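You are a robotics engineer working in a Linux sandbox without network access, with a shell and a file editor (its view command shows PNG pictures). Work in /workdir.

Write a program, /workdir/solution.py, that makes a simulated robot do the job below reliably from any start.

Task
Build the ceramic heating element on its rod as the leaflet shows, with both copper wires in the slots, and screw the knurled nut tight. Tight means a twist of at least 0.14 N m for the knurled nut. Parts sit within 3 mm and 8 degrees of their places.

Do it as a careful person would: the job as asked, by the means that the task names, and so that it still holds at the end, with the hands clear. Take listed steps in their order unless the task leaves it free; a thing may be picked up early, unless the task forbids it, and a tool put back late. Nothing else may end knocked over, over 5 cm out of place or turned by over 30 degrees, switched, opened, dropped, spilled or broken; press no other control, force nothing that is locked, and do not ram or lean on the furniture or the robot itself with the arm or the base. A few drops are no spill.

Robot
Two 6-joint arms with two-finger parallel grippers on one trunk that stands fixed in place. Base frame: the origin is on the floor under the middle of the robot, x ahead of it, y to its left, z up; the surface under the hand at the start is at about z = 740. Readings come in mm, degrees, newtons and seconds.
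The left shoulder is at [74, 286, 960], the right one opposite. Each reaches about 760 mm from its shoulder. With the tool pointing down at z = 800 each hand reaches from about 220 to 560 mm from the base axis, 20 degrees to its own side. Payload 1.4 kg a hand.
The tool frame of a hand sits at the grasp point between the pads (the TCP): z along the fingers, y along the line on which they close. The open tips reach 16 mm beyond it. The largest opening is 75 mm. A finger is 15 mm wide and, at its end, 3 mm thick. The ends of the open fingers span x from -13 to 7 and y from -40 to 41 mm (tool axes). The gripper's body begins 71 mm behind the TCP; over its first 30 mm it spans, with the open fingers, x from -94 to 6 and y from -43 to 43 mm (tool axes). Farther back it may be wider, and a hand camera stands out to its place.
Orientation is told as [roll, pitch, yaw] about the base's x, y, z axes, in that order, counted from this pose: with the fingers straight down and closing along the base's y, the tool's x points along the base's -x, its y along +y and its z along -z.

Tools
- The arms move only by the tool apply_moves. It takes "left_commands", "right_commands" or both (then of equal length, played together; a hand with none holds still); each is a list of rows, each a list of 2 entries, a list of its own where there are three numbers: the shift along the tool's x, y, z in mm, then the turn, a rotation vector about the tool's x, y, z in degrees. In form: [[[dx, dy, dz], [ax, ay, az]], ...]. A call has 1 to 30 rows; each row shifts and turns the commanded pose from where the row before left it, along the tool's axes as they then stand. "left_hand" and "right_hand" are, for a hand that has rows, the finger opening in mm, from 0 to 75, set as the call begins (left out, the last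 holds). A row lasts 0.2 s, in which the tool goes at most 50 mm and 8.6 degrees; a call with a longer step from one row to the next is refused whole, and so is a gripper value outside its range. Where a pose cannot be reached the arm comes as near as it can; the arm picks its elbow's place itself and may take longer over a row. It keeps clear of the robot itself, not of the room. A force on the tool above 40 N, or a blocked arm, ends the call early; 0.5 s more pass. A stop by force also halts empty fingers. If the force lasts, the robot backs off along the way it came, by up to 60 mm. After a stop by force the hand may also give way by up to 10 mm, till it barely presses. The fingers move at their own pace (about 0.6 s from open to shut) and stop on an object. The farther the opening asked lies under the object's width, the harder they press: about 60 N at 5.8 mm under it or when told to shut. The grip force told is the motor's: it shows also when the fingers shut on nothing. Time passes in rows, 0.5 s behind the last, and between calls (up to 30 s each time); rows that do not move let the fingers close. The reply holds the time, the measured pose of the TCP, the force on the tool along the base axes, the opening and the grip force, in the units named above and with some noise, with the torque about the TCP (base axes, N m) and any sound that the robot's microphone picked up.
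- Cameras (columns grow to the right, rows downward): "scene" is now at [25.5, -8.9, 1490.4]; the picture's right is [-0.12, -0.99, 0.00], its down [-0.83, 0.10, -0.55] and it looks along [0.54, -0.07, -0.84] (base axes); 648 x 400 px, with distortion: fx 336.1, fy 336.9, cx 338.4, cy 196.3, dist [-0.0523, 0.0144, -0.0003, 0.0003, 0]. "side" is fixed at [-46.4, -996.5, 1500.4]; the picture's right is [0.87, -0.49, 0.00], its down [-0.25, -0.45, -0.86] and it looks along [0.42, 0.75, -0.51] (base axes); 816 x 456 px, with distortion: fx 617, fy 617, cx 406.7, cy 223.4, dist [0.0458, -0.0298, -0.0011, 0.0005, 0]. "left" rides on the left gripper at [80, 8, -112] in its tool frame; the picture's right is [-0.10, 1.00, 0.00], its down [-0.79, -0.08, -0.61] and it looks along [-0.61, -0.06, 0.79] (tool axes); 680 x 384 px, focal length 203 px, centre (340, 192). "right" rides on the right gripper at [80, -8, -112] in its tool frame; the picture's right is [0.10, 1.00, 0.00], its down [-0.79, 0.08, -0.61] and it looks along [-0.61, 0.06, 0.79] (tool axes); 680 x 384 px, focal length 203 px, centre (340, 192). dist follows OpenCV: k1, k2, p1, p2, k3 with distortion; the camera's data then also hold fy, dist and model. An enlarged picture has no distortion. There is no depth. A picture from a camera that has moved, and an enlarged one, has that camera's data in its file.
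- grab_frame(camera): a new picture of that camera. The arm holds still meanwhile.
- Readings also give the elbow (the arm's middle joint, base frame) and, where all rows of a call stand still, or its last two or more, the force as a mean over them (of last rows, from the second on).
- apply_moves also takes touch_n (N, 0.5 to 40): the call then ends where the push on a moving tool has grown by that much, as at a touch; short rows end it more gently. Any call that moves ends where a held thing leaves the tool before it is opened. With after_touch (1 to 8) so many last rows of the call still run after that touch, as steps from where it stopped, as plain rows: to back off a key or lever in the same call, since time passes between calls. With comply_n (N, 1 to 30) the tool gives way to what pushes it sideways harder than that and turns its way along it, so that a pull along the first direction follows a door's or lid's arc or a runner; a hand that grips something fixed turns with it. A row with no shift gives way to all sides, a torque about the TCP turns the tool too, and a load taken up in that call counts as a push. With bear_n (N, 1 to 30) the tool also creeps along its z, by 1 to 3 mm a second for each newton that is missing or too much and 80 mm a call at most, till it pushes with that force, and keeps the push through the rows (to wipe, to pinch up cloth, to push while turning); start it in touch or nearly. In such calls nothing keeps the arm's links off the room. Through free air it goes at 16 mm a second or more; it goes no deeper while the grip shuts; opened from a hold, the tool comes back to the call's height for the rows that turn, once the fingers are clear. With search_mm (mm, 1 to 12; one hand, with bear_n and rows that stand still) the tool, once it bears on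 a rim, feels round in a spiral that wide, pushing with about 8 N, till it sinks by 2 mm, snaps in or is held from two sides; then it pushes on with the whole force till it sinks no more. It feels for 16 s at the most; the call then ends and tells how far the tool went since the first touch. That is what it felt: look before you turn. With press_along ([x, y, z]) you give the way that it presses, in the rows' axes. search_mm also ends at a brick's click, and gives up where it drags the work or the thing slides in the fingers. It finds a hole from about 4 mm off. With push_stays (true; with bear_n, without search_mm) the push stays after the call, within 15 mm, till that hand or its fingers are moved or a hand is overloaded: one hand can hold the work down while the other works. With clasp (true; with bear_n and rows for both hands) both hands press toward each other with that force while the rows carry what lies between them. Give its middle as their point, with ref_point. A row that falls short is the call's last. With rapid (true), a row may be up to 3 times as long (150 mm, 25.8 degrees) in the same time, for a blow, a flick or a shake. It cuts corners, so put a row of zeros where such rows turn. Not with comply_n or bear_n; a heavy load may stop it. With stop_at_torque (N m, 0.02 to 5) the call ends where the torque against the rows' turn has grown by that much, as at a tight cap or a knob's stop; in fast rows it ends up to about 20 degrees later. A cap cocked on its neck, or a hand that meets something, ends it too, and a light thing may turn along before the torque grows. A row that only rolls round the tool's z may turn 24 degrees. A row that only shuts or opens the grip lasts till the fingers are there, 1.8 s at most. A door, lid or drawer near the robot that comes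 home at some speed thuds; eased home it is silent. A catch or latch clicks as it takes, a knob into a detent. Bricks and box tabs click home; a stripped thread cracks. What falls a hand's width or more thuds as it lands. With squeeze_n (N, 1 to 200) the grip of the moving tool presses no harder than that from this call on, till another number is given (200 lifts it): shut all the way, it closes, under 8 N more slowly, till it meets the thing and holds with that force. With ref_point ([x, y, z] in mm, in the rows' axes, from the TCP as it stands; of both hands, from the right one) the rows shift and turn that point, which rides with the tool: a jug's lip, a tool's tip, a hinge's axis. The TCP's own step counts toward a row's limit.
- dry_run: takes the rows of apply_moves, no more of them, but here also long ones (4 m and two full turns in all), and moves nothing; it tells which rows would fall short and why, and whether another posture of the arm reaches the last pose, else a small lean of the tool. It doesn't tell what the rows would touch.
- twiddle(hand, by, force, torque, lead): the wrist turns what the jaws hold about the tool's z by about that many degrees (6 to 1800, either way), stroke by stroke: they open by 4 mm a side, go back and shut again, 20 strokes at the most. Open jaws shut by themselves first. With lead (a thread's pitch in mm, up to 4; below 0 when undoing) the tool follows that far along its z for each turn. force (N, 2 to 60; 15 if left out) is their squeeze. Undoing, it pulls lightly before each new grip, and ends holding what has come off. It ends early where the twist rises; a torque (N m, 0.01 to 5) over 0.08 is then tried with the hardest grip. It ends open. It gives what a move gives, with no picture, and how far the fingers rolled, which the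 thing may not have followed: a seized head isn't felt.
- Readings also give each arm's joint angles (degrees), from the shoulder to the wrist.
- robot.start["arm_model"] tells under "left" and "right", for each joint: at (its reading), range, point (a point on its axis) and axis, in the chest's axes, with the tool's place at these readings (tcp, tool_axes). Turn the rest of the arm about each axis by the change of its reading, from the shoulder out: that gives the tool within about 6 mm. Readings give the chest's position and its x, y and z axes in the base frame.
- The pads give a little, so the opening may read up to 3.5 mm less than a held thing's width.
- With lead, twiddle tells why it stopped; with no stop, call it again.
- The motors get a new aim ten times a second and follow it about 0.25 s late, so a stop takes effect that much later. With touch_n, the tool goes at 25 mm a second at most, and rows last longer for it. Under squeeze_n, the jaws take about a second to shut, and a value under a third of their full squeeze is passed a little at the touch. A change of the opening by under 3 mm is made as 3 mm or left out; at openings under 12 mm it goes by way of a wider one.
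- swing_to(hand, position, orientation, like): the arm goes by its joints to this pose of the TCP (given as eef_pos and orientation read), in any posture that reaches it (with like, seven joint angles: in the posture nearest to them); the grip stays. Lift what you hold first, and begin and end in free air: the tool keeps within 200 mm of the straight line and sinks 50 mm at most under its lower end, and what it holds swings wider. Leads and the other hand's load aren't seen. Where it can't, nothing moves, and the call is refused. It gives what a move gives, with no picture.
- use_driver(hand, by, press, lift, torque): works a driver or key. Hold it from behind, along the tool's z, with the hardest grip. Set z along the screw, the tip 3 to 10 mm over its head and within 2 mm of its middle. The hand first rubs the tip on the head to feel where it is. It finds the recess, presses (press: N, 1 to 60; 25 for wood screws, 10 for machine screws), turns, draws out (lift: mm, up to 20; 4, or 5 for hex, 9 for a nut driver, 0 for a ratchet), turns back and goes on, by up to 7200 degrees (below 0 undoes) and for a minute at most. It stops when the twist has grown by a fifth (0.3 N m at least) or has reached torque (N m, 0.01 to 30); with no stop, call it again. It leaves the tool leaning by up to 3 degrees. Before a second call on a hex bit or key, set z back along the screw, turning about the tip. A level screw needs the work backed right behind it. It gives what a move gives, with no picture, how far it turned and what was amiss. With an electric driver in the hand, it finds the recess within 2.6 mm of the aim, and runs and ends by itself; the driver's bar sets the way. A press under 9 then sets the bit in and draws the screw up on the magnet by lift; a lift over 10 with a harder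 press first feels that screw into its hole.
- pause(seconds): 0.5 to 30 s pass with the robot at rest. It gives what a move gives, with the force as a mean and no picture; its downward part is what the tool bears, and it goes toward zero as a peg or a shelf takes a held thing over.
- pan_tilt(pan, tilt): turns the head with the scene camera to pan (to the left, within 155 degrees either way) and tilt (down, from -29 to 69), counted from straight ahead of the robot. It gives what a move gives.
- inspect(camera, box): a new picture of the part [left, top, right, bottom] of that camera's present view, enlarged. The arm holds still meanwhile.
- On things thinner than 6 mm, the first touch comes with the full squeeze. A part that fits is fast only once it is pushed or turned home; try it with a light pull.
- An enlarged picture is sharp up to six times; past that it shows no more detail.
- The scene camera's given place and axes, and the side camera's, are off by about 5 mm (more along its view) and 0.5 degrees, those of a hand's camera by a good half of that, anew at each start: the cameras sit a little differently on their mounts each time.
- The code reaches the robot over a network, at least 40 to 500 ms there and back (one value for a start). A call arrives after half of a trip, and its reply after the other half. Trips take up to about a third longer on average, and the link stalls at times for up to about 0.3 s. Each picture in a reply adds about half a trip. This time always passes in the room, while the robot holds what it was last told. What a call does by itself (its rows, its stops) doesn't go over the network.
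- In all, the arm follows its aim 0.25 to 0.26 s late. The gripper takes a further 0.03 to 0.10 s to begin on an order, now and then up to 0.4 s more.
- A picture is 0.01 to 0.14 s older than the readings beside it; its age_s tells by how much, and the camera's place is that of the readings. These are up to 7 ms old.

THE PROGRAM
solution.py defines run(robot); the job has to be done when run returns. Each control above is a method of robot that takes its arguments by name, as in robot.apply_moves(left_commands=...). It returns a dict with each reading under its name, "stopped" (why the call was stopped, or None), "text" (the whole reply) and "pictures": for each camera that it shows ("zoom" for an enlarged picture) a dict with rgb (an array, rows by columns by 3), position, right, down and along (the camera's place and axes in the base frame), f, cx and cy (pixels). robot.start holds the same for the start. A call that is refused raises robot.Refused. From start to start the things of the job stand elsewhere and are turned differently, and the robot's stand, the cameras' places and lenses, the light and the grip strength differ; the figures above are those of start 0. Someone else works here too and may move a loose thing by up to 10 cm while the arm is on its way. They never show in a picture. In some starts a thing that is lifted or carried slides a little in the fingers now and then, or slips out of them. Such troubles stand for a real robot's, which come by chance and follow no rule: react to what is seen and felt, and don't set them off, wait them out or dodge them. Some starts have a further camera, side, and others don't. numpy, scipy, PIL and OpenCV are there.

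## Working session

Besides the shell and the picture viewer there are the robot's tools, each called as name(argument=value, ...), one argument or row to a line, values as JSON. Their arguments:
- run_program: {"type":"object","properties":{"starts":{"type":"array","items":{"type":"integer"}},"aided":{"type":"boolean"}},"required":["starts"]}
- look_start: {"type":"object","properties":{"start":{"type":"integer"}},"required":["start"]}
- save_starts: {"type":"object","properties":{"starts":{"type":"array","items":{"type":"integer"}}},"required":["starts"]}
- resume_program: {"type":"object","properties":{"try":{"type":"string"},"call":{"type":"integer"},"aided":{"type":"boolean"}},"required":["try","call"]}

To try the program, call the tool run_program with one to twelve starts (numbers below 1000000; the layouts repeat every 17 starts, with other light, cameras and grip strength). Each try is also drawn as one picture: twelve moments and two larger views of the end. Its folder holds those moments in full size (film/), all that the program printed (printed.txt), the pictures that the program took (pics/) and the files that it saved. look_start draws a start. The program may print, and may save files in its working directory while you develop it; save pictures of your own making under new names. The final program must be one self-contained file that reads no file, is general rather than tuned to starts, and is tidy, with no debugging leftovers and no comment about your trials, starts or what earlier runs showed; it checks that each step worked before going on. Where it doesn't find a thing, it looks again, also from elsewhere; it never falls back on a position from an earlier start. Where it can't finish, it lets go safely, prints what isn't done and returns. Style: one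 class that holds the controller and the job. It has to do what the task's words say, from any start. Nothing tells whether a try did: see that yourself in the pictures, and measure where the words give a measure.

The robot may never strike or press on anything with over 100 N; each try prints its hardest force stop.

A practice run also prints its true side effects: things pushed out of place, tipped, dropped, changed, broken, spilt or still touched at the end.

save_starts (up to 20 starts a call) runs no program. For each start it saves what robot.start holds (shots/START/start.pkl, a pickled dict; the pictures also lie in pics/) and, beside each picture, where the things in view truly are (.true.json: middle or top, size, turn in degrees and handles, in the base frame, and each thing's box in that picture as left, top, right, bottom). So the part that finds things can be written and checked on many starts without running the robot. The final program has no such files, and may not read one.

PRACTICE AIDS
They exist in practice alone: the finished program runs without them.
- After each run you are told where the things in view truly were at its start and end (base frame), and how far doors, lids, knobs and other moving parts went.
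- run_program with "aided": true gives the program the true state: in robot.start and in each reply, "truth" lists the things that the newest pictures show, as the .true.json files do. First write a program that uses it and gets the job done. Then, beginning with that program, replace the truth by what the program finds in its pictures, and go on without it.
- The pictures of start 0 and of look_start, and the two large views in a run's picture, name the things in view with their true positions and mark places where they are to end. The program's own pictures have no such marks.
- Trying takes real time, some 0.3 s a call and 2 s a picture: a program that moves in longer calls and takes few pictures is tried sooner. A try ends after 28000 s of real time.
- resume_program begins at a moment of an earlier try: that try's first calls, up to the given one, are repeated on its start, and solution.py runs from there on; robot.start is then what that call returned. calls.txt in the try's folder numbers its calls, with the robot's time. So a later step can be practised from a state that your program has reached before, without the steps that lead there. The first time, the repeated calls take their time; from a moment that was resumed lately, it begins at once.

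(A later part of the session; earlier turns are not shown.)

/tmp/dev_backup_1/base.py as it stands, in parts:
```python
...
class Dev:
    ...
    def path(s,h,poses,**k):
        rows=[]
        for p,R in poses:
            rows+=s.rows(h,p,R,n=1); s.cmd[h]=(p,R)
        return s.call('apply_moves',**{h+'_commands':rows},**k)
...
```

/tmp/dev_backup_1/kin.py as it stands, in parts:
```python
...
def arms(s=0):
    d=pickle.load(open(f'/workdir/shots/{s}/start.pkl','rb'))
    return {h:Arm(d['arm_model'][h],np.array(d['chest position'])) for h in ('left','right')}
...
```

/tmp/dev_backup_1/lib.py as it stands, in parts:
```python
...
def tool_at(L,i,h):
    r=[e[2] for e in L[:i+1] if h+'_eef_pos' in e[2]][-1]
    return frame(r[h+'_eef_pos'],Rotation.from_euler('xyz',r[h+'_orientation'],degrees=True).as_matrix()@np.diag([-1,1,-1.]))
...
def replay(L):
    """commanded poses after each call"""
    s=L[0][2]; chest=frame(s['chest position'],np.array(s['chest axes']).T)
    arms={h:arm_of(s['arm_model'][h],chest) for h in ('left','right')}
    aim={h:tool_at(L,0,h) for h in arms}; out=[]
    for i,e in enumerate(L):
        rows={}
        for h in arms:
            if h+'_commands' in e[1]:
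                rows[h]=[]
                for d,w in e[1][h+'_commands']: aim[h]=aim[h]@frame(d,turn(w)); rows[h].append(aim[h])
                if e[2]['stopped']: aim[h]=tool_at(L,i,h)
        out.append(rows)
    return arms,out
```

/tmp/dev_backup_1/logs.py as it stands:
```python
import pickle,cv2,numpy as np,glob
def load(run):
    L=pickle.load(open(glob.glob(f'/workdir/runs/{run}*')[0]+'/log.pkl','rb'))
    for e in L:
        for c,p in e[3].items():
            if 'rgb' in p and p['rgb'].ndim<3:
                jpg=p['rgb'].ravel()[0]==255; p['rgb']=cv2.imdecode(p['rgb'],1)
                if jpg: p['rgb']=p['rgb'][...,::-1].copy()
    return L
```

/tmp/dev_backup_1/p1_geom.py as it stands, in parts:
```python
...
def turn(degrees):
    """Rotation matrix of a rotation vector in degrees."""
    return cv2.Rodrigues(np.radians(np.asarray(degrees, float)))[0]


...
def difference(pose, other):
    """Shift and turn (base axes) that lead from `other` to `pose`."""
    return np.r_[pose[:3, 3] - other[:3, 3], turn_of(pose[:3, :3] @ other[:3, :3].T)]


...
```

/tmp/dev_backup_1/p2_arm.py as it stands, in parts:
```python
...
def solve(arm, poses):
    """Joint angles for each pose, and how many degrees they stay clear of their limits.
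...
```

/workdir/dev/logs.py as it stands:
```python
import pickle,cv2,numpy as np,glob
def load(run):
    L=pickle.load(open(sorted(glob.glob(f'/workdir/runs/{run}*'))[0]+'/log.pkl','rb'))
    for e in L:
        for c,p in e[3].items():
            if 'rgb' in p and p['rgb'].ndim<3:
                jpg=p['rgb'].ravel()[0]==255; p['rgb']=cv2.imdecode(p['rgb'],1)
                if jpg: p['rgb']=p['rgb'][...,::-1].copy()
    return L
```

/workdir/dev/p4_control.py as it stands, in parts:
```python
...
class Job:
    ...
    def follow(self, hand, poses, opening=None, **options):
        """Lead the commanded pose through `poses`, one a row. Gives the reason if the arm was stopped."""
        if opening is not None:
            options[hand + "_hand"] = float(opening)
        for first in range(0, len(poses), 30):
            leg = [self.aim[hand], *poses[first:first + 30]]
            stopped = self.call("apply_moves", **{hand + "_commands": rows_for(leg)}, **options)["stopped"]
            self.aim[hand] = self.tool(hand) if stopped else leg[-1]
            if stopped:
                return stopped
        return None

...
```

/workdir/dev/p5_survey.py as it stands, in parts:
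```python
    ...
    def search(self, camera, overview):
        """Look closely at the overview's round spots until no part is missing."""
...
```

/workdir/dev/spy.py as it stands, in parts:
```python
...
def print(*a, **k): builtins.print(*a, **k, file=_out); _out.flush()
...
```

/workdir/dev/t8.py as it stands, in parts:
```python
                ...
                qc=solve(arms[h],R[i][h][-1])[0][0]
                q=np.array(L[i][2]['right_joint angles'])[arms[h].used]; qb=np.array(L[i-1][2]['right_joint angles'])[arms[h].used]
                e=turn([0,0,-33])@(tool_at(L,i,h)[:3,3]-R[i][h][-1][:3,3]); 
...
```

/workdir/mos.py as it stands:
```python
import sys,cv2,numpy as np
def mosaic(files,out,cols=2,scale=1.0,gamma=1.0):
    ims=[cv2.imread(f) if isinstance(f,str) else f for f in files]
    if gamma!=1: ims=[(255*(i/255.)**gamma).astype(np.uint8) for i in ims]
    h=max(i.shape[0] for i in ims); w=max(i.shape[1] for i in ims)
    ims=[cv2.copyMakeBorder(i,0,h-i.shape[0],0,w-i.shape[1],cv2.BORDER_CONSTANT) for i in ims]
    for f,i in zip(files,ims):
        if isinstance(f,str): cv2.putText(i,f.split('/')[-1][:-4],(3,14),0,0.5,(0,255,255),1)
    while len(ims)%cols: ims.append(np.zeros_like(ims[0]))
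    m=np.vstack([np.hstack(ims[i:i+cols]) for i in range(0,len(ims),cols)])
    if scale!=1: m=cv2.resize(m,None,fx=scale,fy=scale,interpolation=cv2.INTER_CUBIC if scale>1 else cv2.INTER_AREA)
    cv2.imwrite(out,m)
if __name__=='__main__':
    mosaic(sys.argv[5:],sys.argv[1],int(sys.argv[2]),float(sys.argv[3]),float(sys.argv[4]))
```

View /tmp/m.png

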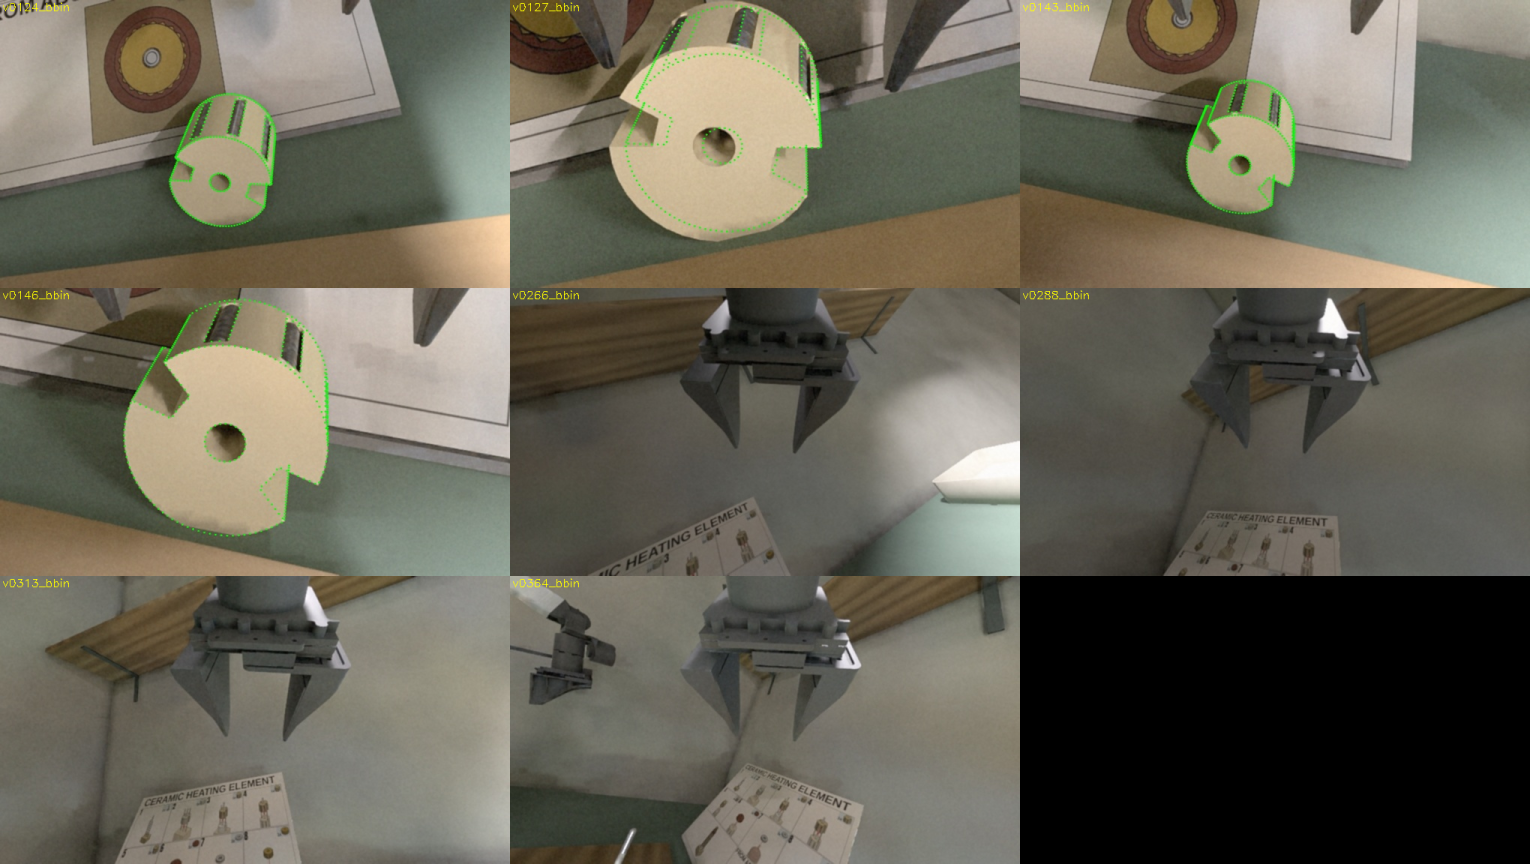

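```bash
cd /workdir; cat > dev/t44.py <<'E'
import sys; sys.path.insert(0,'dev')
from lib import *
L=load(sys.argv[1]); a,b=int(sys.argv[2]),int(sys.argv[3]); arms,out=replay(L)
for i in range(a,min(b,len(L))):
    e=L[i]
    if e[0]!='apply_moves': continue
    for h,rows in out[i].items():
        T=tool_at(L,i,h); j,room=solve(arms[h],rows); J=np.array(e[2][h+'_joint angles'])[arms[h].used]
        extra=[l for l in e[2]['text'].split('\n') if not l.split(':')[0].startswith(('t','left','right','chest','head')) ]
        print(i,h[0],len(rows),'aim',rows[-1][:3,3].round(),'err',difference(T,rows[-1]).round(1),'room',room.min().round(),'J',J.round(),'Jsol',j[-1].round(),' '.join(extra)[:200])
E
python3 dev/t44.py 025_start0 122 132; python3 dev/t44.py 025_start0 141 187 | awk 'NR%3==0';python3 dev/t44.py 025_start0 232 272
```

```text
123 r 17 aim [ 737. 1124. 1009.] err [  -53.4 -1293.3  -188.6   -25.6    49.1   -59.3] room -99.0 J [ 8. 68. 44. 28. 79. 16.] Jsol [63. 87.  2. 34. 83.  0.] 
125 r 5 aim [ 732. 1164.  992.] err [  -41.6 -1306.1  -206.7   -25.1    49.1   -58.6] room -99.0 J [10. 83. 20. 38. 79. 18.] Jsol [64. 87.  2. 35. 84.  0.] 
126 r 15 aim [ 733. 1169.  991.] err [  -39.6 -1307.8  -215.7   -24.9    49.4   -58.9] room -99.0 J [10. 83. 22. 35. 79. 18.] Jsol [64. 87.  2. 35. 84.  0.] 
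129 l 1 aim [-22. 160. 378.] err [ 252.   210.9  621.2  -14.1  -21.4 -135.1] room -99.0 J [-22. -24. 118.  70.  88.  -7.] Jsol [ 57. 118. 111. -28.  70. 118.] 
130 r 1 aim [ 733. 1169.  991.] err [  -39.7 -1307.8  -215.9   -24.9    49.4   -58.9] room -99.0 J [10. 83. 22. 35. 79. 18.] Jsol [64. 87.  2. 35. 84.  0.] 
131 r 5 aim [ 714. 1139. 1018.] err [  -27.3 -1278.4  -219.2   -26.     50.8   -58.7] room -99.0 J [10. 83. 17. 42. 79. 18.] Jsol [64. 86.  2. 35. 83.  1.] 
145 r 15 aim [ 552. 1610. 1260.] err [  127.8 -1745.8  -469.    -24.3    82.9   -66.4] room -99.0 J [ 18.  78.  29.  36. 104.   8.] Jsol [78. 82.  2. 36. 98. -8.] 
149 r 15 aim [ 556. 1621. 1257.] err [  123.5 -1754.4  -480.7   -24.3    82.8   -66.3] room -99.0 J [ 18.  79.  30.  34. 104.   8.] Jsol [78. 82.  2. 36. 98. -8.] 
152 r 15 aim [ 558. 1624. 1255.] err [  121.6 -1754.9  -476.8   -24.1    82.6   -66.2] room -99.0 J [ 18.  78.  32.  32. 104.   8.] Jsol [78. 82.  2. 36. 98. -8.] 
156 r 15 aim [ 559. 1624. 1253.] err [  119.7 -1756.1  -478.2   -23.8    82.7   -66.3] room -99.0 J [ 18.  79.  30.  33. 105.   8.] Jsol [78. 82.  2. 36. 98. -8.] 
159 r 15 aim [ 559. 1625. 1255.] err [  119.6 -1755.9  -479.4   -24.1    82.7   -66.2] room -99.0 J [ 18.  79.  29.  34. 105.   8.] Jsol [78. 82.  2. 36. 98. -8.] 
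163 r 3 aim [ 550. 1629. 1262.] err [  134.8 -1756.3  -483.2   -24.3    82.8   -66.3] room -99.0 J [ 19.  85.  17.  40. 105.   8.] Jsol [78. 82.  2. 36. 98. -8.] 
166 r 3 aim [ 548. 1627. 1263.] err [  137.9 -1753.1  -477.9   -24.1    82.6   -66.6] room -99.0 J [ 19.  80.  26.  35. 105.   8.] Jsol [78. 82.  2. 36. 98. -8.] 
169 r 5 aim [ 548. 1626. 1263.] err [  138.3 -1750.8  -476.1   -24.4    82.3   -66.2] room -99.0 J [ 19.  81.  24.  36. 105.   8.] Jsol [78. 82.  2. 36. 98. -8.] 
172 r 5 aim [ 546. 1624. 1263.] err [  139.  -1750.6  -477.8   -24.4    82.8   -66.5] room -99.0 J [ 19.  79.  28.  34. 105.   8.] Jsol [78. 82.  2. 36. 98. -8.] 
176 r 15 aim [ 599. 1652. 1226.] err [   70.1 -1788.6  -469.1   -19.9    79.4   -65.9] room -99.0 J [ 18.  77.  37.  30. 105.   8.] Jsol [77. 83.  2. 38. 99. -8.] 
179 r 15 aim [ 553. 1624. 1259.] err [  127.1 -1754.4  -479.1   -24.7    83.2   -66.4] room -99.0 J [ 18.  77.  32.  32. 105.   8.] Jsol [78. 82.  2. 36. 98. -8.] 
182 r 15 aim [ 555. 1626. 1258.] err [  123.  -1757.5  -481.5   -24.6    83.3   -66.5] room -99.0 J [ 18.  77.  33.  32. 105.   8.] Jsol [78. 82.  2. 36. 98. -8.] 
186 r 5 aim [ 532. 1590. 1265.] err [  144.  -1722.1  -460.8   -25.4    83.9   -66.7] room -99.0 J [ 19.  77.  27.  39. 105.   8.] Jsol [78. 82.  2. 35. 98. -8.] 
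232 r 15 aim [ 131. 1887. 1511.] err [  554.1 -2022.2  -745.1   -43.8    99.8   -88.5] room -99.0 J [11. 79. 32. 29. 80. 18.] Jsol [ 87.  77.   2.  45.  87. -10.] 
233 r 15 aim [ 132. 1886. 1511.] err [  552.3 -2021.4  -743.7   -44.1    99.7   -88.5] room -99.0 J [11. 79. 32. 30. 80. 18.] Jsol [ 87.  77.   2.  45.  87. -10.] 
234 r 1 aim [ 132. 1886. 1511.] err [  552.  -2022.3  -744.5   -44.1    99.7   -88.5] room -99.0 J [11. 79. 32. 30. 80. 18.] Jsol [ 87.  77.   2.  45.  87. -10.] 
235 r 5 aim [ 126. 1832. 1507.] err [  557.8 -1965.8  -688.7   -44.6    99.7   -88.4] room -99.0 J [11. 79. 21. 42. 80. 18.] Jsol [ 87.  77.   2.  44.  87. -10.] 
237 r 25 aim [ 395. 1788. 1417.] err [  103.2 -2008.3  -430.     23.8   119.2   -80.8] room -99.0 J [ 10.  46.  37.  88.  85. -21.] Jsol [ 86.  78.   2.  57. 108. -19.] 
238 r 3 aim [ 398. 1815. 1418.] err [  106.9 -2027.1  -446.3    23.    119.1   -80.6] room -99.0 J [ 11.  48.  37.  86.  85. -21.] Jsol [ 86.  78.   2.  57. 108. -18.] 
239 r 2 aim [ 399. 1821. 1419.] err [  108.3 -2031.1  -450.7    22.8   119.2   -80.6] room -99.0 J [ 12.  49.  37.  85.  85. -21.] Jsol [ 86.  78.   2.  57. 108. -18.] 
240 r 2 aim [ 399. 1827. 1419.] err [  110.6 -2034.3  -454.5    23.    119.1   -80.4] room -99.0 J [ 12.  50.  36.  85.  85. -21.] Jsol [ 86.  78.   2.  57. 108. -18.] 
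241 r 2 aim [ 400. 1832. 1419.] err [  112.9 -2038.8  -460.8    22.9   119.2   -80.5] room -99.0 J [ 12.  50.  36.  84.  85. -21.] Jsol [ 86.  78.   2.  57. 108. -18.] 
242 r 2 aim [ 401. 1838. 1420.] err [  116.3 -2042.3  -465.     23.2   118.9   -80.2] room -99.0 J [ 12.  51.  35.  84.  85. -20.] Jsol [ 86.  78.   2.  57. 108. -18.] 
243 r 2 aim [ 401. 1844. 1420.] err [  118.5 -2046.5  -469.5    23.2   118.9   -80.2] room -99.0 J [ 12.  52.  34.  84.  85. -20.] Jsol [ 86.  78.   2.  57. 108. -18.] 
244 r 2 aim [ 402. 1850. 1420.] err [  122.2 -2049.9  -475.2    23.2   118.7   -80.1] room -99.0 J [ 12.  54.  32.  84.  85. -20.] Jsol [ 86.  78.   2.  57. 108. -18.] 
245 r 2 aim [ 403. 1856. 1421.] err [  123.2 -2054.6  -481.1    22.9   118.9   -80.4] room -99.0 J [ 12.  55.  32.  84.  85. -20.] Jsol [ 86.  78.   2.  57. 108. -18.] 
246 r 2 aim [ 403. 1862. 1421.] err [  126.3 -2058.   -486.3    23.1   118.9   -80.3] room -99.0 J [ 13.  57.  30.  84.  85. -20.] Jsol [ 86.  78.   2.  57. 108. -18.] 
247 r 2 aim [ 404. 1868. 1422.] err [  128.4 -2062.3  -489.4    23.2   118.7   -80.1] room -99.0 J [ 13.  58.  29.  84.  85. -20.] Jsol [ 86.  78.   2.  57. 108. -18.] 
248 r 2 aim [ 405. 1874. 1422.] err [  132.7 -2065.2  -496.8    23.3   118.7   -80. ] room -99.0 J [ 13.  60.  26.  84.  86. -20.] Jsol [ 86.  78.   2.  57. 108. -18.] 
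249 r 2 aim [ 405. 1880. 1422.] err [  135.  -2069.2  -502.4    23.3   118.7   -80.1] room -99.0 J [ 13.  62.  24.  85.  86. -20.] Jsol [ 86.  78.   2.  57. 108. -18.] 
250 r 2 aim [ 406. 1886. 1423.] err [  138.1 -2073.4  -507.1    23.5   118.6   -80. ] room -99.0 J [ 13.  64.  19.  86.  86. -19.] Jsol [ 86.  78.   2.  57. 108. -18.] 
251 r 2 aim [ 407. 1892. 1423.] err [  140.3 -2078.6  -512.9    23.7   118.7   -79.9] room -99.0 J [ 13.  67.  16.  87.  86. -19.] Jsol [ 86.  78.   2.  57. 108. -17.] 
252 r 2 aim [ 407. 1898. 1423.] err [  142.4 -2081.2  -517.9    23.6   118.5   -79.5] room -99.0 J [ 14.  68.  16.  86.  85. -19.] Jsol [ 86.  78.   2.  57. 107. -17.] 
253 r 2 aim [ 408. 1904. 1424.] err [  141.  -2087.2  -518.5    23.4   118.6   -79.6] room -99.0 J [ 14.  68.  16.  86.  85. -19.] Jsol [ 86.  78.   2.  57. 107. -17.] 
254 r 1 aim [ 408. 1902. 1424.] err [  140.4 -2085.4  -518.     23.4   118.6   -79.7] room -99.0 J [ 14.  68.  15.  87.  85. -19.] Jsol [ 86.  78.   2.  57. 107. -17.] 
255 r 1 aim [ 408. 1902. 1424.] err [  138.8 -2084.6  -518.8    22.9   118.8   -80. ] room -99.0 J [ 14.  68.  14.  88.  86. -19.] Jsol [ 86.  78.   2.  57. 107. -17.] heard: thud
256 r 5 aim [ 402. 1847. 1420.] err [  120.1 -2045.3  -477.     23.    118.8   -80.3] room -99.0 J [ 13.  53.  35.  82.  86. -20.] Jsol [ 86.  78.   2.  57. 108. -18.] 
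257 r 16 aim [ 566. 1605. 1262.] err [ -354.7 -1767.8  -197.2    22.6   118.7   -79.9] room -99.0 J [ 49. -42. 120.  71. 113. 103.] Jsol [75. 81.  2. 39. 89. -6.] 
265 r 13 aim [ -58. 1925. 1384.] err [  631.  -2128.6  -338.7   -26.   -161.6    59.9] room -99.0 J [ 13.   9. 109.  -9. 105.  35.] Jsol [ 93.  81.   2.  34.  89. -28.] 
268 l 1 aim [-22. 160. 378.] err [ 252.   210.8  621.2  -14.1  -21.6 -135.1] room -99.0 J [-22. -24. 118.  70.  88.  -7.] Jsol [ 57. 118. 111. -28.  70. 118.] 
269 r 1 aim [ -58. 1925. 1384.] err [  631.1 -2128.8  -338.6   -26.1  -161.6    60. ] room -99.0 J [ 13.   9. 109.  -9. 105.  35.] Jsol [ 93.  81.   2.  34.  89. -28.] 
270 r 13 aim [ 302. 1851. 1416.] err [  -90.2 -2016.1  -356.    -25.2  -162.     61.3] room -99.0 J [ 49. -43. 121.  71. 113. 102.] Jsol [ 84.  80.   2.  37.  90. -16.] 
```

```bash
cd /workdir; sed -i "s/if h+'_commands' in e\[1\]:/if e[0]=='apply_moves' and h+'_commands' in e[1]:/" dev/lib.py; python3 dev/t44.py 025_start0 122 132; python3 dev/t44.py 025_start0 141 187 | awk 'NR%3==0';python3 dev/t44.py 025_start0 232 272
```

```text
123 r 17 aim [ 683. -167.  812.] err [ 0.9 -2.5  9.  -0.5 -0.4 -0.1] room 13.0 J [ 8. 68. 44. 28. 79. 16.] Jsol [ 8. 69. 44. 27. 78. 17.] 
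125 r 5 aim [ 690. -143.  776.] err [ 0.9  0.2  9.   0.1 -0.6  0.4] room -13.0 J [10. 83. 20. 38. 79. 18.] Jsol [10. 86. 16. 40. 79. 18.] 
126 r 15 aim [ 692. -140.  772.] err [ 0.9  1.6  3.6  0.2 -0.5 -0. ] room -11.0 J [10. 83. 22. 35. 79. 18.] Jsol [10. 85. 20. 36. 79. 18.] 
129 l 1 aim [230. 370. 999.] err [ 0.4  0.6 -0.2  0.4 -0.1  0.3] room 17.0 J [-22. -24. 118.  70.  88.  -7.] Jsol [-22. -23. 118.  71.  88.  -7.] 
130 r 1 aim [ 692. -140.  772.] err [ 0.8  1.6  3.4  0.2 -0.5 -0. ] room -7.0 J [10. 83. 22. 35. 79. 18.] Jsol [10. 85. 20. 36. 79. 18.] 
131 r 5 aim [ 692. -140.  817.] err [ -5.3   0.4 -17.8  -0.    1.2  -0. ] room -99.0 J [10. 83. 17. 42. 79. 18.] Jsol [10. 81. 18. 42. 79. 18.] 
145 r 15 aim [ 686. -137.  773.] err [-5.8  1.3 18.2  0.1  0.   0.1] room -10.0 J [ 18.  78.  29.  36. 104.   8.] Jsol [ 18.  85.  18.  39. 104.   7.] 
149 r 15 aim [ 686. -134.  761.] err [-5.8  0.8 15.   0.1 -0.   0.1] room -11.0 J [ 18.  79.  30.  34. 104.   8.] Jsol [ 18.  87.  17.  38. 104.   7.] 
152 r 15 aim [ 684. -134.  757.] err [-4.4  2.6 20.7  0.2 -0.3  0.2] room -7.0 J [ 18.  78.  32.  32. 104.   8.] Jsol [ 18.  83.  25.  33. 104.   7.] 
156 r 15 aim [ 683. -134.  756.] err [-3.9  2.  19.1  0.3 -0.4  0. ] room -9.0 J [ 18.  79.  30.  33. 105.   8.] Jsol [ 18.  85.  22.  36. 105.   8.] 
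159 r 15 aim [ 684. -134.  756.] err [-5.4  2.7 19.   0.2 -0.3  0.1] room -12.0 J [ 18.  79.  29.  34. 105.   8.] Jsol [ 18.  88.  15.  40. 105.   8.] 
163 r 3 aim [ 695. -128.  759.] err [-9.6  0.7 20.3  0.1 -0.   0.2] room -99.0 J [ 19.  85.  17.  40. 105.   8.] Jsol [ 18.  85.  21.  35. 105.   8.] 
166 r 3 aim [ 695. -128.  762.] err [-8.7  1.1 22.9 -0.1 -0.3 -0. ] room -99.0 J [ 19.  80.  26.  35. 105.   8.] Jsol [ 18.  87.  17.  37. 105.   8.] 
169 r 5 aim [ 695. -128.  763.] err [-8.5  2.9 24.2 -0.1 -0.4  0.4] room -99.0 J [ 19.  81.  24.  36. 105.   8.] Jsol [ 18.  87.  17.  37. 104.   8.] 
172 r 5 aim [ 695. -127.  766.] err [-10.1   0.1  19.6  -0.1  -0.    0.1] room -99.0 J [ 19.  79.  28.  34. 105.   8.] Jsol [ 18.  87.  16.  37. 105.   8.] 
176 r 15 aim [ 658. -142.  708.] err [11.   5.5 49.5  1.5 -5.  -0.3] room -9.0 J [ 18.  77.  37.  30. 105.   8.] Jsol [ 18.  87.  26.  36. 105.   7.] 
179 r 15 aim [ 689. -131.  761.] err [-9.8  0.4 18.8 -0.1  0.5  0.1] room -12.0 J [ 18.  77.  32.  32. 105.   8.] Jsol [ 18.  87.  17.  37. 105.   8.] 
182 r 15 aim [ 689. -132.  758.] err [-10.3   0.   18.6  -0.    0.5  -0.1] room -12.0 J [ 18.  77.  33.  32. 105.   8.] Jsol [ 18.  88.  16.  37. 105.   8.] 
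186 r 5 aim [ 689. -132.  801.] err [-12.8  -0.5   3.1  -0.4   1.4  -0. ] room -99.0 J [ 19.  77.  27.  39. 105.   8.] Jsol [ 18.  81.  19.  40. 105.   8.] 
232 r 15 aim [ 693. -135.  753.] err [-8.  -1.  13.6 -0.1  0.4 -0.3] room -12.0 J [11. 79. 32. 29. 80. 18.] Jsol [11. 89. 16. 36. 80. 18.] 
233 r 15 aim [ 692. -135.  753.] err [-8.5 -0.4 14.2 -0.2  0.5 -0.1] room -12.0 J [11. 79. 32. 30. 80. 18.] Jsol [11. 89. 16. 36. 80. 18.] 
234 r 1 aim [ 692. -135.  753.] err [-8.8 -1.3 13.4 -0.2  0.6 -0.1] room -11.0 J [11. 79. 32. 30. 80. 18.] Jsol [11. 89. 16. 36. 80. 18.] 
235 r 5 aim [ 692. -135.  808.] err [-9.   0.6 10.8 -0.3  0.8  0.1] room -99.0 J [11. 79. 21. 42. 80. 18.] Jsol [11. 82. 17. 41. 80. 18.] 
237 r 25 aim [ 459. -301.  827.] err [ 39.6  81.  159.1  29.6 -20.8 -40.6] room -1.0 J [ 10.  46.  37.  88.  85. -21.] Jsol [ 14.  51.  75.  67. 112. -58.] 
238 r 3 aim [ 459. -301.  800.] err [ 46.3  89.  171.5  29.6 -20.6 -39.9] room 22.0 J [ 11.  48.  37.  86.  85. -21.] Jsol [ 14.  54.  77.  63. 112. -58.] 
239 r 2 aim [ 459. -301.  794.] err [ 48.3  91.  173.5  29.6 -20.4 -39.8] room 26.0 J [ 12.  49.  37.  85.  85. -21.] Jsol [ 14.  54.  77.  62. 112. -58.] 
240 r 2 aim [ 459. -301.  788.] err [ 51.3  93.7 176.   29.7 -20.6 -39.8] room 26.0 J [ 12.  50.  36.  85.  85. -21.] Jsol [ 14.  55.  77.  61. 112. -58.] 
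241 r 2 aim [ 459. -301.  782.] err [ 54.2  95.2 176.1  29.7 -20.5 -39.8] room 27.0 J [ 12.  50.  36.  84.  85. -21.] Jsol [ 14.  56.  77.  60. 112. -58.] 
242 r 2 aim [ 459. -301.  776.] err [ 58.3  97.6 178.3  29.9 -20.9 -39.8] room 28.0 J [ 12.  51.  35.  84.  85. -20.] Jsol [ 14.  56.  77.  59. 112. -58.] 
243 r 2 aim [ 459. -301.  770.] err [ 61.2  99.4 180.1  29.9 -20.9 -39.8] room 29.0 J [ 12.  52.  34.  84.  85. -20.] Jsol [ 14.  57.  77.  59. 112. -58.] 
244 r 2 aim [ 459. -301.  764.] err [ 65.5 101.9 180.8  29.9 -21.  -39.6] room 30.0 J [ 12.  54.  32.  84.  85. -20.] Jsol [ 14.  58.  77.  58. 112. -58.] 
245 r 2 aim [ 459. -301.  758.] err [ 67.2 103.2 181.3  29.7 -20.8 -39.7] room 31.0 J [ 12.  55.  32.  84.  85. -20.] Jsol [ 14.  59.  77.  57. 112. -58.] 
246 r 2 aim [ 459. -301.  752.] err [ 70.9 105.7 182.4  29.8 -20.8 -39.8] room 31.0 J [ 13.  57.  30.  84.  85. -20.] Jsol [ 14.  59.  77.  56. 112. -58.] 
247 r 2 aim [ 459. -301.  746.] err [ 73.7 107.4 185.7  29.9 -21.  -39.6] room 32.0 J [ 13.  58.  29.  84.  85. -20.] Jsol [ 14.  60.  77.  55. 112. -58.] 
248 r 2 aim [ 459. -301.  740.] err [ 78.7 110.4 184.7  30.1 -21.1 -39.6] room 33.0 J [ 13.  60.  26.  84.  86. -20.] Jsol [ 14.  61.  77.  55. 112. -58.] 
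249 r 2 aim [ 459. -301.  734.] err [ 81.6 112.4 185.4  30.  -21.1 -39.6] room 34.0 J [ 13.  62.  24.  85.  86. -20.] Jsol [ 14.  62.  77.  54. 112. -58.] 
250 r 2 aim [ 459. -301.  728.] err [ 85.4 114.1 187.1  30.1 -21.3 -39.7] room 34.0 J [ 13.  64.  19.  86.  86. -19.] Jsol [ 14.  63.  77.  53. 112. -58.] 
251 r 2 aim [ 459. -301.  722.] err [ 88.3 114.9 187.7  30.2 -21.3 -39.8] room 35.0 J [ 13.  67.  16.  87.  86. -19.] Jsol [ 14.  64.  77.  53. 112. -58.] 
252 r 2 aim [ 459. -301.  716.] err [ 91.  118.3 189.1  30.4 -21.5 -39.5] room 36.0 J [ 14.  68.  16.  86.  85. -19.] Jsol [ 14.  64.  77.  52. 112. -58.] 
253 r 2 aim [ 459. -301.  710.] err [ 90.3 118.2 194.8  30.3 -21.3 -39.5] room 36.0 J [ 14.  68.  16.  86.  85. -19.] Jsol [ 14.  65.  76.  51. 112. -58.] 
254 r 1 aim [ 459. -301.  712.] err [ 89.5 118.  193.2  30.3 -21.2 -39.5] room 37.0 J [ 14.  68.  15.  87.  85. -19.] Jsol [ 14.  65.  77.  51. 112. -58.] 
255 r 1 aim [ 459. -301.  712.] err [ 87.9 118.8 192.4  30.  -20.9 -39.5] room 37.0 J [ 14.  68.  14.  88.  86. -19.] Jsol [ 14.  65.  77.  51. 112. -58.] heard: thud
256 r 5 aim [ 459. -301.  767.] err [ 63.1 103.6 175.8  29.8 -20.9 -39.7] room 30.0 J [ 13.  53.  35.  82.  86. -20.] Jsol [ 14.  57.  77.  58. 112. -58.] 
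257 r 16 aim [ 230. -370.  999.] err [-18.1 207.4  65.9  30.  -20.9 -39.1] room 17.0 J [ 49. -42. 120.  71. 113. 103.] Jsol [-22. -23. 118.  71.  88.  -7.] 
265 r 13 aim [ 514. -219.  820.] err [ 59.1  15.2 225.   29.8 -20.6 -40.1] room 17.0 J [ 13.   9. 109.  -9. 105.  35.] Jsol [  7.  27. 120. -13.  79. -11.] 
268 l 1 aim [230. 370. 999.] err [ 0.4  0.5 -0.2  0.3 -0.1  0.3] room 17.0 J [-22. -24. 118.  70.  88.  -7.] Jsol [-22. -23. 118.  71.  88.  -7.] 
269 r 1 aim [ 514. -219.  820.] err [ 59.2  15.  225.1  29.8 -20.7 -40.1] room 55.0 J [ 13.   9. 109.  -9. 105.  35.] Jsol [  7.  27. 120. -13.  79. -11.] 
270 r 13 aim [ 230. -370.  999.] err [-18.2 204.7  60.5  29.3 -21.  -39. ] room 17.0 J [ 49. -43. 121.  71. 113. 102.] Jsol [-22. -23. 118.  71.  88.  -7.] 
```

```bash
cd /workdir; cat > /tmp/a.py <<'E'
import sys; sys.path.insert(0,'dev')
from lib import *
L=load('025_start0')
print(L[237][2]['text']); print({k:v for k,v in L[237][2].items() if k not in('text','truth')})
for i in (122,141,196): print(i,L[i][0],L[i][2]['text'][:600])
import collections,re
C=collections.Counter()
for n in (0,16,2,3,4,6,7,9):
    for e in load(f'025_start{n}'):
        if e[0] in('apply_moves',):
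            for l in e[2]['text'].split('\n'):
                C[re.sub(r'-?\d+\.?\d*','N',l)[:160]]+=1
for k,v in C.most_common(): print(v,k)
E
python3 /tmp/a.py
```

```text
t: 563.4
left_eef_pos: [230.4, 370.7, 998.8]
left_orientation: [0.3, -15.2, 15.2]
left_force: [0.2, -0.5, -0.8]
left_moment: [0.01, 0.0, 0.02]
left_finger_gap: 60.5
left_finger_force: 0.1
left_joint angles: [-22.3, -23.5, 0.0, 118.1, 70.3, 88.5, -6.8]
left_elbow: [-18.9, 268.0, 1202.0]
right_eef_pos: [498.3, -220.5, 986.5]
right_orientation: [1.2, -10.4, 32.1]
right_force: [2.4, 0.5, 0.3]
right_moment: [-0.02, 0.0, 0.01]
right_finger_gap: 34.9
right_finger_force: 18.0
right_joint angles: [10.5, 46.2, 0.0, 37.0, 87.5, 85.1, -21.3]
right_elbow: [267.0, -262.0, 1143.0]
right hand out of reach, approached as far as the arm can: row 13 (row 13: joint 4 at its end (1 is at the shoulder); short by 24.0 mm and 8.0 degrees)
right joints allow a turn about the tool's z of: [140.0, -90.0]
chest position: [-0.1, 0.2, 959.9]
chest axes: [[1.0, 0.0, 0.0], [0.0, 1.0, 0.0], [0.0, 0.0, 1.0]]
head pan, tilt: [0.0, 54.9]
{'stopped': None, 't': 563.4, 'left_eef_pos': [230.4, 370.7, 998.8], 'left_orientation': [0.3, -15.2, 15.2], 'left_force': [0.2, -0.5, -0.8], 'left_moment': [0.01, 0.0, 0.02], 'left_finger_gap': 60.5, 'left_finger_force': 0.1, 'left_joint angles': [-22.3, -23.5, 0.0, 118.1, 70.3, 88.5, -6.8], 'left_elbow': [-18.9, 268.0, 1202.0], 'right_eef_pos': [498.3, -220.5, 986.5], 'right_orientation': [1.2, -10.4, 32.1], 'right_force': [2.4, 0.5, 0.3], 'right_moment': [-0.02, 0.0, 0.01], 'right_finger_gap': 34.9, 'right_finger_force': 18.0, 'right_joint angles': [10.5, 46.2, 0.0, 37.0, 87.5, 85.1, -21.3], 'right_elbow': [267.0, -262.0, 1143.0], 'right hand out of reach, approached as far as the arm can': 'row 13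 (row 13: joint 4 at its end (1 is at the shoulder); short by 24.0 mm and 8.0 degrees)', "right joints allow a turn about the tool's z of": [140.0, -90.0], 'chest position': [-0.1, 0.2, 959.9], 'chest axes': [[1.0, 0.0, 0.0], [0.0, 1.0, 0.0], [0.0, 0.0, 1.0]], 'head pan, tilt': [0.0, 54.9]}
122 dry_run every row is in reach
141 dry_run every row is in reach
196 dry_run every row is in reach
2800 t: N
2800 left_eef_pos: [N, N, N]
2800 left_orientation: [N, N, N]
2800 left_force: [N, N, N]
2800 left_moment: [N, N, N]
2800 left_finger_gap: N
2800 left_finger_force: N
2800 left_joint angles: [N, N, N, N, N, N, N]
2800 left_elbow: [N, N, N]
2800 right_eef_pos: [N, N, N]
2800 right_orientation: [N, N, N]
2800 right_force: [N, N, N]
2800 right_moment: [N, N, N]
2800 right_finger_gap: N
2800 right_finger_force: N
2800 right_joint angles: [N, N, N, N, N, N, N]
2800 right_elbow: [N, N, N]
2800 chest position: [N, N, N]
2800 chest axes: [[N, N, N], [N, N, N], [N, N, N]]
2800 head pan, tilt: [N, N]
1407 left joints allow a turn about the tool's z of: [N, N]
1393 right joints allow a turn about the tool's z of: [N, N]
356 left_mean force: [N, N, N]
356 right_mean force: [N, N, N]
279 stops so far: N
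7 right hand out of reach, approached as far as the arm can: row N (row N: the arm is stretched; short by N mm and N degrees)
5 left hand out of reach, approached as far as the arm can: row N (row N: the arm is stretched; short by N mm and N degrees)
4 left hand out of reach, approached as far as the arm can: row N (row N: the arm can't take that pose from this posture; short by N mm and N degrees)
3 the left wrist leant on something, up to N N
2 heard: thud
1 right hand out of reach, approached as far as the arm can: row N (row N: joint N at its end (N is at the shoulder); short by N mm and N degrees)
1 right hand out of reach, approached as far as the arm can: row N (row N: the arm can't take that pose from this posture; short by N mm and N degrees)
1 stopped in row N (right hand): the held thing left the tool; the commanded pose is now the measured one
1 stopped in row N (left hand): the arm was blocked (hand on something outside); the commanded pose is now the measured one
```

```bash
cd /workdir; cat > dev/t45.py <<'E'
import sys; sys.path.insert(0,'dev')
from lib import *
import glob
for d in sys.argv[1:]:
  for path in sorted(glob.glob(f'runs/{d}_start*')):
    name=path[5:]; L=load(name); arms,out=replay(L)
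    for i,e in enumerate(L):
        if e[0]!='apply_moves': continue
        for l in e[2]['text'].split('\n'):
            if 'out of reach' in l or 'leant' in l:
                h=list(out[i])[0]; rows=out[i][h]; j,room=solve(arms[h],rows)
                print(name,i,h[0],len(rows),rows[-1][:3,3].round(),'room',room.min().round(),'elbow',j[:,2].min().round(),l.split('can:')[-1])
E
python3 dev/t45.py 025 021; python3 - <<'E'
import pickle
m=pickle.load(open('/workdir/shots/0/start.pkl','rb'))['arm_model']['right']
for k,v in m.items(): print(k,v)
E
```

```text
025_start0 144 r 4 [ 687. -134.  783.] room -99.0 elbow 2.0  row 2 (row 2: the arm is stretched; short by 5.0 mm and 1.0 degrees)
025_start0 163 r 3 [ 695. -128.  759.] room -99.0 elbow 14.0  row 3 (row 3: the arm is stretched; short by 9.0 mm and 1.0 degrees)
025_start0 237 r 25 [ 459. -301.  827.] room -1.0 elbow 26.0  row 13 (row 13: joint 4 at its end (1 is at the shoulder); short by 24.0 mm and 8.0 degrees)
025_start0 253 r 2 [ 459. -301.  710.] room 36.0 elbow 76.0  row 1 (row 1: the arm can't take that pose from this posture; short by 4.0 mm and 0.0 degrees)
025_start7 151 l 3 [528.  -8. 958.] room -99.0 elbow 2.0  row 3 (row 3: the arm can't take that pose from this posture; short by 10.0 mm and 1.0 degrees)
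025_start7 284 l 2 [528.  -8. 964.] room -99.0 elbow 2.0  row 1 (row 1: the arm can't take that pose from this posture; short by 4.0 mm and 1.0 degrees)
025_start7 286 l 2 [528.  -8. 964.] room -99.0 elbow 2.0  row 2 (row 2: the arm can't take that pose from this posture; short by 3.0 mm and 1.0 degrees)
025_start7 327 l 4 [531.  -8. 959.] room -99.0 elbow 2.0  row 4 (row 4: the arm can't take that pose from this posture; short by 4.0 mm and 0.0 degrees)
025_start7 356 l 4 [644. -85. 791.] room -99.0 elbow 13.0  row 4 (row 4: the arm is stretched; short by 8.0 mm and 0.0 degrees)
025_start7 393 l 15 [615. -59. 785.] room 1.0 elbow 28.0 the left wrist leant on something, up to 12 N
025_start7 395 l 15 [615. -59. 784.] room 1.0 elbow 28.0 the left wrist leant on something, up to 6 N
025_start7 397 l 15 [615. -59. 783.] room 1.0 elbow 28.0 the left wrist leant on something, up to 10 N
025_start7 406 l 5 [634. -67. 792.] room -99.0 elbow 14.0  row 3 (row 3: the arm is stretched; short by 12.0 mm and 1.0 degrees)
025_start7 409 l 3 [641. -76. 767.] room -99.0 elbow 17.0  row 2 (row 2: the arm is stretched; short by 7.0 mm and 0.0 degrees)
025_start7 495 l 5 [635. -60. 792.] room -99.0 elbow 4.0  row 3 (row 3: the arm is stretched; short by 5.0 mm and 1.0 degrees)
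025_start7 539 l 3 [641. -70. 763.] room -99.0 elbow 8.0  row 3 (row 3: the arm is stretched; short by 3.0 mm and 0.0 degrees)
025_start9 122 r 4 [634.  27. 782.] room -99.0 elbow 16.0  row 2 (row 2: the arm is stretched; short by 5.0 mm and 1.0 degrees)
025_start9 140 r 4 [631.  24. 787.] room -99.0 elbow 4.0  row 2 (row 2: the arm is stretched; short by 7.0 mm and 2.0 degrees)
025_start9 141 r 2 [634.  25. 764.] room -99.0 elbow 7.0  row 2 (row 2: the arm is stretched; short by 12.0 mm and 1.0 degrees)
025_start9 144 r 3 [642.  31. 754.] room -99.0 elbow 7.0  row 2 (row 2: the arm is stretched; short by 4.0 mm and 0.0 degrees)
025_start9 159 r 3 [645.  33. 750.] room -99.0 elbow 3.0  row 3 (row 3: the arm is stretched; short by 5.0 mm and 0.0 degrees)
at [14.95, 11.55, 0.0, 91.5, 76.88, 89.51, 14.98]
range [[-148.0, 173.0], [-88.0, 118.0], [0.0, 0.0], [2.0, 175.0], [-88.0, 88.0], [2.0, 178.0], [-118.0, 118.0]]
point [[60.0, -300.0, -40.9], [79.3, -294.8, 0.0], [79.3, -294.8, 0.0], [130.4, -281.2, 258.7], [374.1, -216.1, 261.8], [412.3, -205.9, 187.8], [374.1, -215.8, 152.5]]
axis [[0.0, 0.0, 1.0], [-0.258, 0.9661, 0.0], [0.0, 0.0, 0.0], [-0.258, 0.9661, 0.0], [-0.258, 0.9661, 0.0], [-0.9661, -0.258, -0.0011], [-0.0012, 0.0086, -1.0]]
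slides [False, False, False, False, False, False, False]
tcp [330.0, -214.7, 21.5]
tool_axes [[-1.0, 0.0005, 0.0012], [0.0005, 1.0, 0.0086], [-0.0012, 0.0086, -1.0]]
```

```bash
cd /workdir; cat > dev/t46.py <<'E'
import sys,re,glob,pickle,numpy as np
sys.path.insert(0,'dev'); from lib import *
num=lambda t:np.array([float(x) for x in re.findall(r'-?\d+\.?\d*',t)])
A=[];R=[]
for path in sorted(glob.glob('runs/025_start*')+glob.glob('runs/021_start*')):
    plan=None; out=[]; rods=[]
    st=sorted(glob.glob(path+'/state_*.pkl'))
    if not st: continue
    head=pickle.load(open(st[0],'rb'))['head'][:3,3]; y0=round(head[1]/50)*50
    for l in open(path+'/out.txt'):
        if 'PLAN' in l: plan=num(re.search(r'PLAN.*?\[(.*?)\]',l).group(1)); hand='l' if ' left ' in l else 'r'; yaw=int(re.search(r'yaw (-?\d+)',l).group(1)); first=True
        m=re.search(r'sight (.) .* 30 sc (\S+) ag \S+ \[(.*?)\].*\[\((.*?)\)',l)
        if m and float(m.group(2))>.55:
            d=plan+num(m.group(3))[:3]-num(m.group(4))[:3]; out.append(f'{hand}{d.round().astype(int)}'); A.append(np.r_[d,turn([0,0,-yaw])@d])
        m=re.search(r'rod fit (\S+) \[(.*?)\]',l)
        if m and first and float(m.group(1))>.5:
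            first=False; d=head+num(m.group(2))[:3]-[520,y0,914]; rods.append(f'{hand}{d.round().astype(int)}'); R.append(d)
    print(path[5:],'scene',(head-[520,y0,914]).round()[:2],'\n   picks',' '.join(out[:9]),'\n   rods ',' '.join(rods))
print(np.mean(A,0),np.std(A,0),np.mean(R,0),np.std(R,0))
E
python3 dev/t46.py
```

```text
021_start1 scene [ 3. -1.] 
   picks  
   rods  l[  1 -11  11] l[  5 -13  11] l[  3 -11  12] r[  5 -12 -14] r[  0 -13 -57] r[  3 -10 -39] r[  2 -10 -36]
021_start16 scene [-1.  6.] 
   picks  
   rods  l[  7 -18   0] l[ -1 -13  12] l[ 11 -35  -6] r[4 9 2]
021_start5 scene [0. 1.] 
   picks  
   rods  r[0 8 2] l[7 2 2] l[ 5 -6  2] l[ 5 -2  2] r[ -3   5 -39] r[ -2   5 -20] r[ -3   5 -20] r[ -1   5 -20]
025_start0 scene [-2. -8.] 
   picks l[ -5   9 -12] r[ 8  1 -2] l[-3 -3 -9] r[ 7  4 -7] r[ 6  0 -4] r[ 6  3 -8] 
   rods  l[ 1  2 -6] r[  7 -10  -3] l[ 3  0 -7]
025_start16 scene [-2.  6.] 
   picks l[  0 -59  10] l[  0 -10  13] l[-3 -4  9] r[1 9 6] l[-3 -4 11] l[-3 -4 11] l[-1 -3  6] l[-3 -4 10] r[ 2  7 -1] 
   rods  l[ -4 -10  14] r[4 6 3] l[ -4 -14  14] l[ -3 -14  13] r[3 7 2] l[ -3 -10  13] l[ -4 -12  12] r[2 9 0]
025_start2 scene [-2.  6.] 
   picks r[1 3 1] r[ 3  2 -1] r[1 4 3] l[-3 -1  1] r[3 4 1] l[-3  1  4] r[ 3  0 -5] 
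   rods  r[ 0 -4  1] r[ 7  3 -2] r[ 4 -2  0] l[-2  1  2] r[ 2  0 -1] l[1 4 1] r[2 4 0]
025_start3 scene [-6. -2.] 
   picks r[3 6 6] l[ 2 -6  0] r[-6 16 14] l[ 4 -5  4] l[ 1 -4  2] r[7 3 6] r[4 9 1] 
   rods  r[ 1 11 12] l[ 2 -8  7] r[ 3 10 11] l[ 2 -7  7] l[ 1 -8  7] r[ 2 10 12]
025_start4 scene [0. 2.] 
   picks r[-2 -1 -2] l[0 3 7] l[-3 -9  0] r[3 3 1] r[ 4 -1 -3] l[-8 -8 10] r[ 2  2 -4] 
   rods  r[ 3  2 -2] l[-2 -5  8] l[-4 -5 10] r[-1 -1 -1] r[ 3  2 -1] l[-3 -2 10] r[3 2 0]
025_start6 scene [  0. -10.] 
   picks r[  6 -15 -14] l[ 5 -9  2] l[ -2 -12   3] l[-4 -4 -3] l[ 0 -9  0] r[  0   4 -19] r[-7 -4 -7] r[  2 -12 -11] 
   rods  r[  5 -12 -18] l[  3 -12   4] l[  6 -10   5] l[  4 -11   3] r[  5 -10 -18] r[  6  -8 -19] r[  3  -5 -18]
025_start7 scene [-26.  16.] 
   picks l[-2 -3  2] l[ 1 -5 -2] l[-1 -7  0] l[ 7 -2  2] l[ 4 -5  1] l[ 6 -1  2] l[ 4 -5  1] l[6 0 1] l[ 5 -4  1] 
   rods  l[  6  -2 -11] l[ 7 -4 -2] l[ 5  2 -2]
025_start9 scene [-14. -10.] 
   picks l[-2 -4 -2] l[ 1 -1 -4] r[  5  -2 -16] r[-2 -8 -9] r[-7 -9 -6] l[ 2  1 -1] r[ -6   5 -19] r[  3  -6 -19] r[ -1   2 -22] 
   rods  l[10  5 -7] l[ 2 -2 -3] r[  7  -9 -14] l[ 4  1 -2]
[ 0.56 -2.79 -1.71  2.9  -1.94 -1.71] [4.32 8.93 8.76 4.92 8.38 8.76] [ 2.36 -3.59 -2.46] [ 3.51  8.45 14.14]
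```

```bash
cd /workdir; sed -n '/^\[243 /,/^\[282 /p' runs/025_start3/out.txt | cut -c1-200; python3 dev/t44.py 025_start3 250 262 | cut -c1-120; cd runs/025_start3; python3 ../../mos.py /tmp/m.png 3 0.75 1.0 v02[45]*her.jpg v02[678]*fit*.jpg
```

```text
[243 492s] SEAT end disc 0.6 off 0.8 [ 1.1  0.6 -0.4 -0.   0.8  0. ] [(519, 0, 890, -117, 0)] [(520, 0, 833, -90, 0)]
[243 492s] STEP 5 0
[244 492s] PLAN thick washer [ 457. -111.  763.] right direct yaw 103 lean 46 cost 1.0 [ 3.  0. 10.] 1.5
[246 499s] sight r washer 30 sc 0.79 ag 0.76 [ 6.8 10.4  1.2  1.5 -2.9  0. ] grip [30.  -6.8 53.1] gap 41.6 [(460, -110, 763, -90, 0)]
[249 506s] sight r washer 6 sc 0.79 ag 0.74 [-1.8 -2.2  1.5 -0.  -0.2 -0. ] grip [ 9.5  1.8 13.9] gap 41.6 [(460, -110, 763, -90, 0)]
[251 514s]   settle 2 True [ 0.2  0.9  1.5  0.1 -0.   0.1]
[252 514s] sight r washer 6 sc 0.81 ag 0.74 [-0.3  0.4 -0.2 -0.  -0.  -0. ] grip [ 4.3  1.  10.7] gap 41.6 [(460, -110, 763, -90, 0)]
[255 518s] sight r washer 8 sc 0.76 ag 0.65 [ 3.8  1.1  0.2  0.2 -0.8 -0. ] grip [ 4.2 -3.  10.8] gap 20.5 [(461, -110, 809, -88, 0)]
  !! stopped 256 apply_moves stopped in row 8 (right hand): the held thing left the tool; the commanded pose is now the measured one
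Setback: stopped in row 8 (right hand): the held thing left the tool; the commanded pose is now the measured one
[261 530s] SEAT thick washer -0.25 off 13.7 [-9.3  6.8 -7.5  4.3 -4.6  0.3] [(480, -265, 762, -88, 90)] [(520, 0, 833, -90, 0)]
[261 530s] STEP 5 1
[263 530s]   found knurled nut 0.78 [361. -65. 764.] tilt 6 [(372, -66, 747, 1, 0)]
[265 530s]   found thick washer 0.42 [713. 129. 773.] tilt 49 [(480, -265, 762, -88, 90)]
[280 530s]   found thick washer 0.54 [660. 215. 776.] tilt 48 [(480, -265, 762, -88, 90)]
[281 530s] SURVEY [(' nut', 369, -67, 747), ('sher', 683, 222, 750)]
[282 530s] PLAN thick washer [683. 222. 750.] left REGRASP yaw -1 lean 42 cost 21.8 [ 4.  0. 12.] 1.5
250 r 15 aim [ 464. -107.  778.] err [-0.   0.   0.1 -0.1  0.4 -0.3] room 28.0 J [ 14.  47.  91.  38.  43. -89.] Jsol [ 
251 r 15 aim [ 463. -108.  776.] err [-0.1  0.7  0.4 -0.1  0.4 -0.1] room 27.0 J [ 14.  48.  90.  38.  43. -90.] Jsol [ 
253 r 1 aim [ 463. -108.  776.] err [-2.5 -0.7  0.4 -0.3  1.1 -0.3] room 28.0 J [ 14.  48.  90.  39.  43. -90.] Jsol [ 1
254 r 5 aim [ 463. -108.  831.] err [-3.3 -0.7 -8.4 -0.3  1.1 -0.2] room 28.0 J [ 14.  42.  88.  46.  43. -90.] Jsol [ 1
256 r 15 aim [515.   8. 971.] err [-36.8 -88.1   3.9  -0.6  -2.9  54.7] room 11.0 J [ 17.  29.  75.  54.  47. -62.] Jsol
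258 l 1 aim [230. 370. 999.] err [2.4 0.7 0.1 0.5 0.1 0.2] room 17.0 J [-22. -23. 118.  70.  89.  -6.] Jsol [-22. -23. 1
259 r 1 aim [478. -80. 975.] err [-0.5  0.1 -1.   0.   0.1  0. ] room 34.0 J [ 17.  29.  75.  54.  47. -62.] Jsol [ 17. 
260 r 16 aim [ 230. -370.  999.] err [ 4.8  0.2  0.8  0.2 -0.5  1.1] room 17.0 J [-22. -23. 117.  70.  88.  -8.] Jsol [-
```

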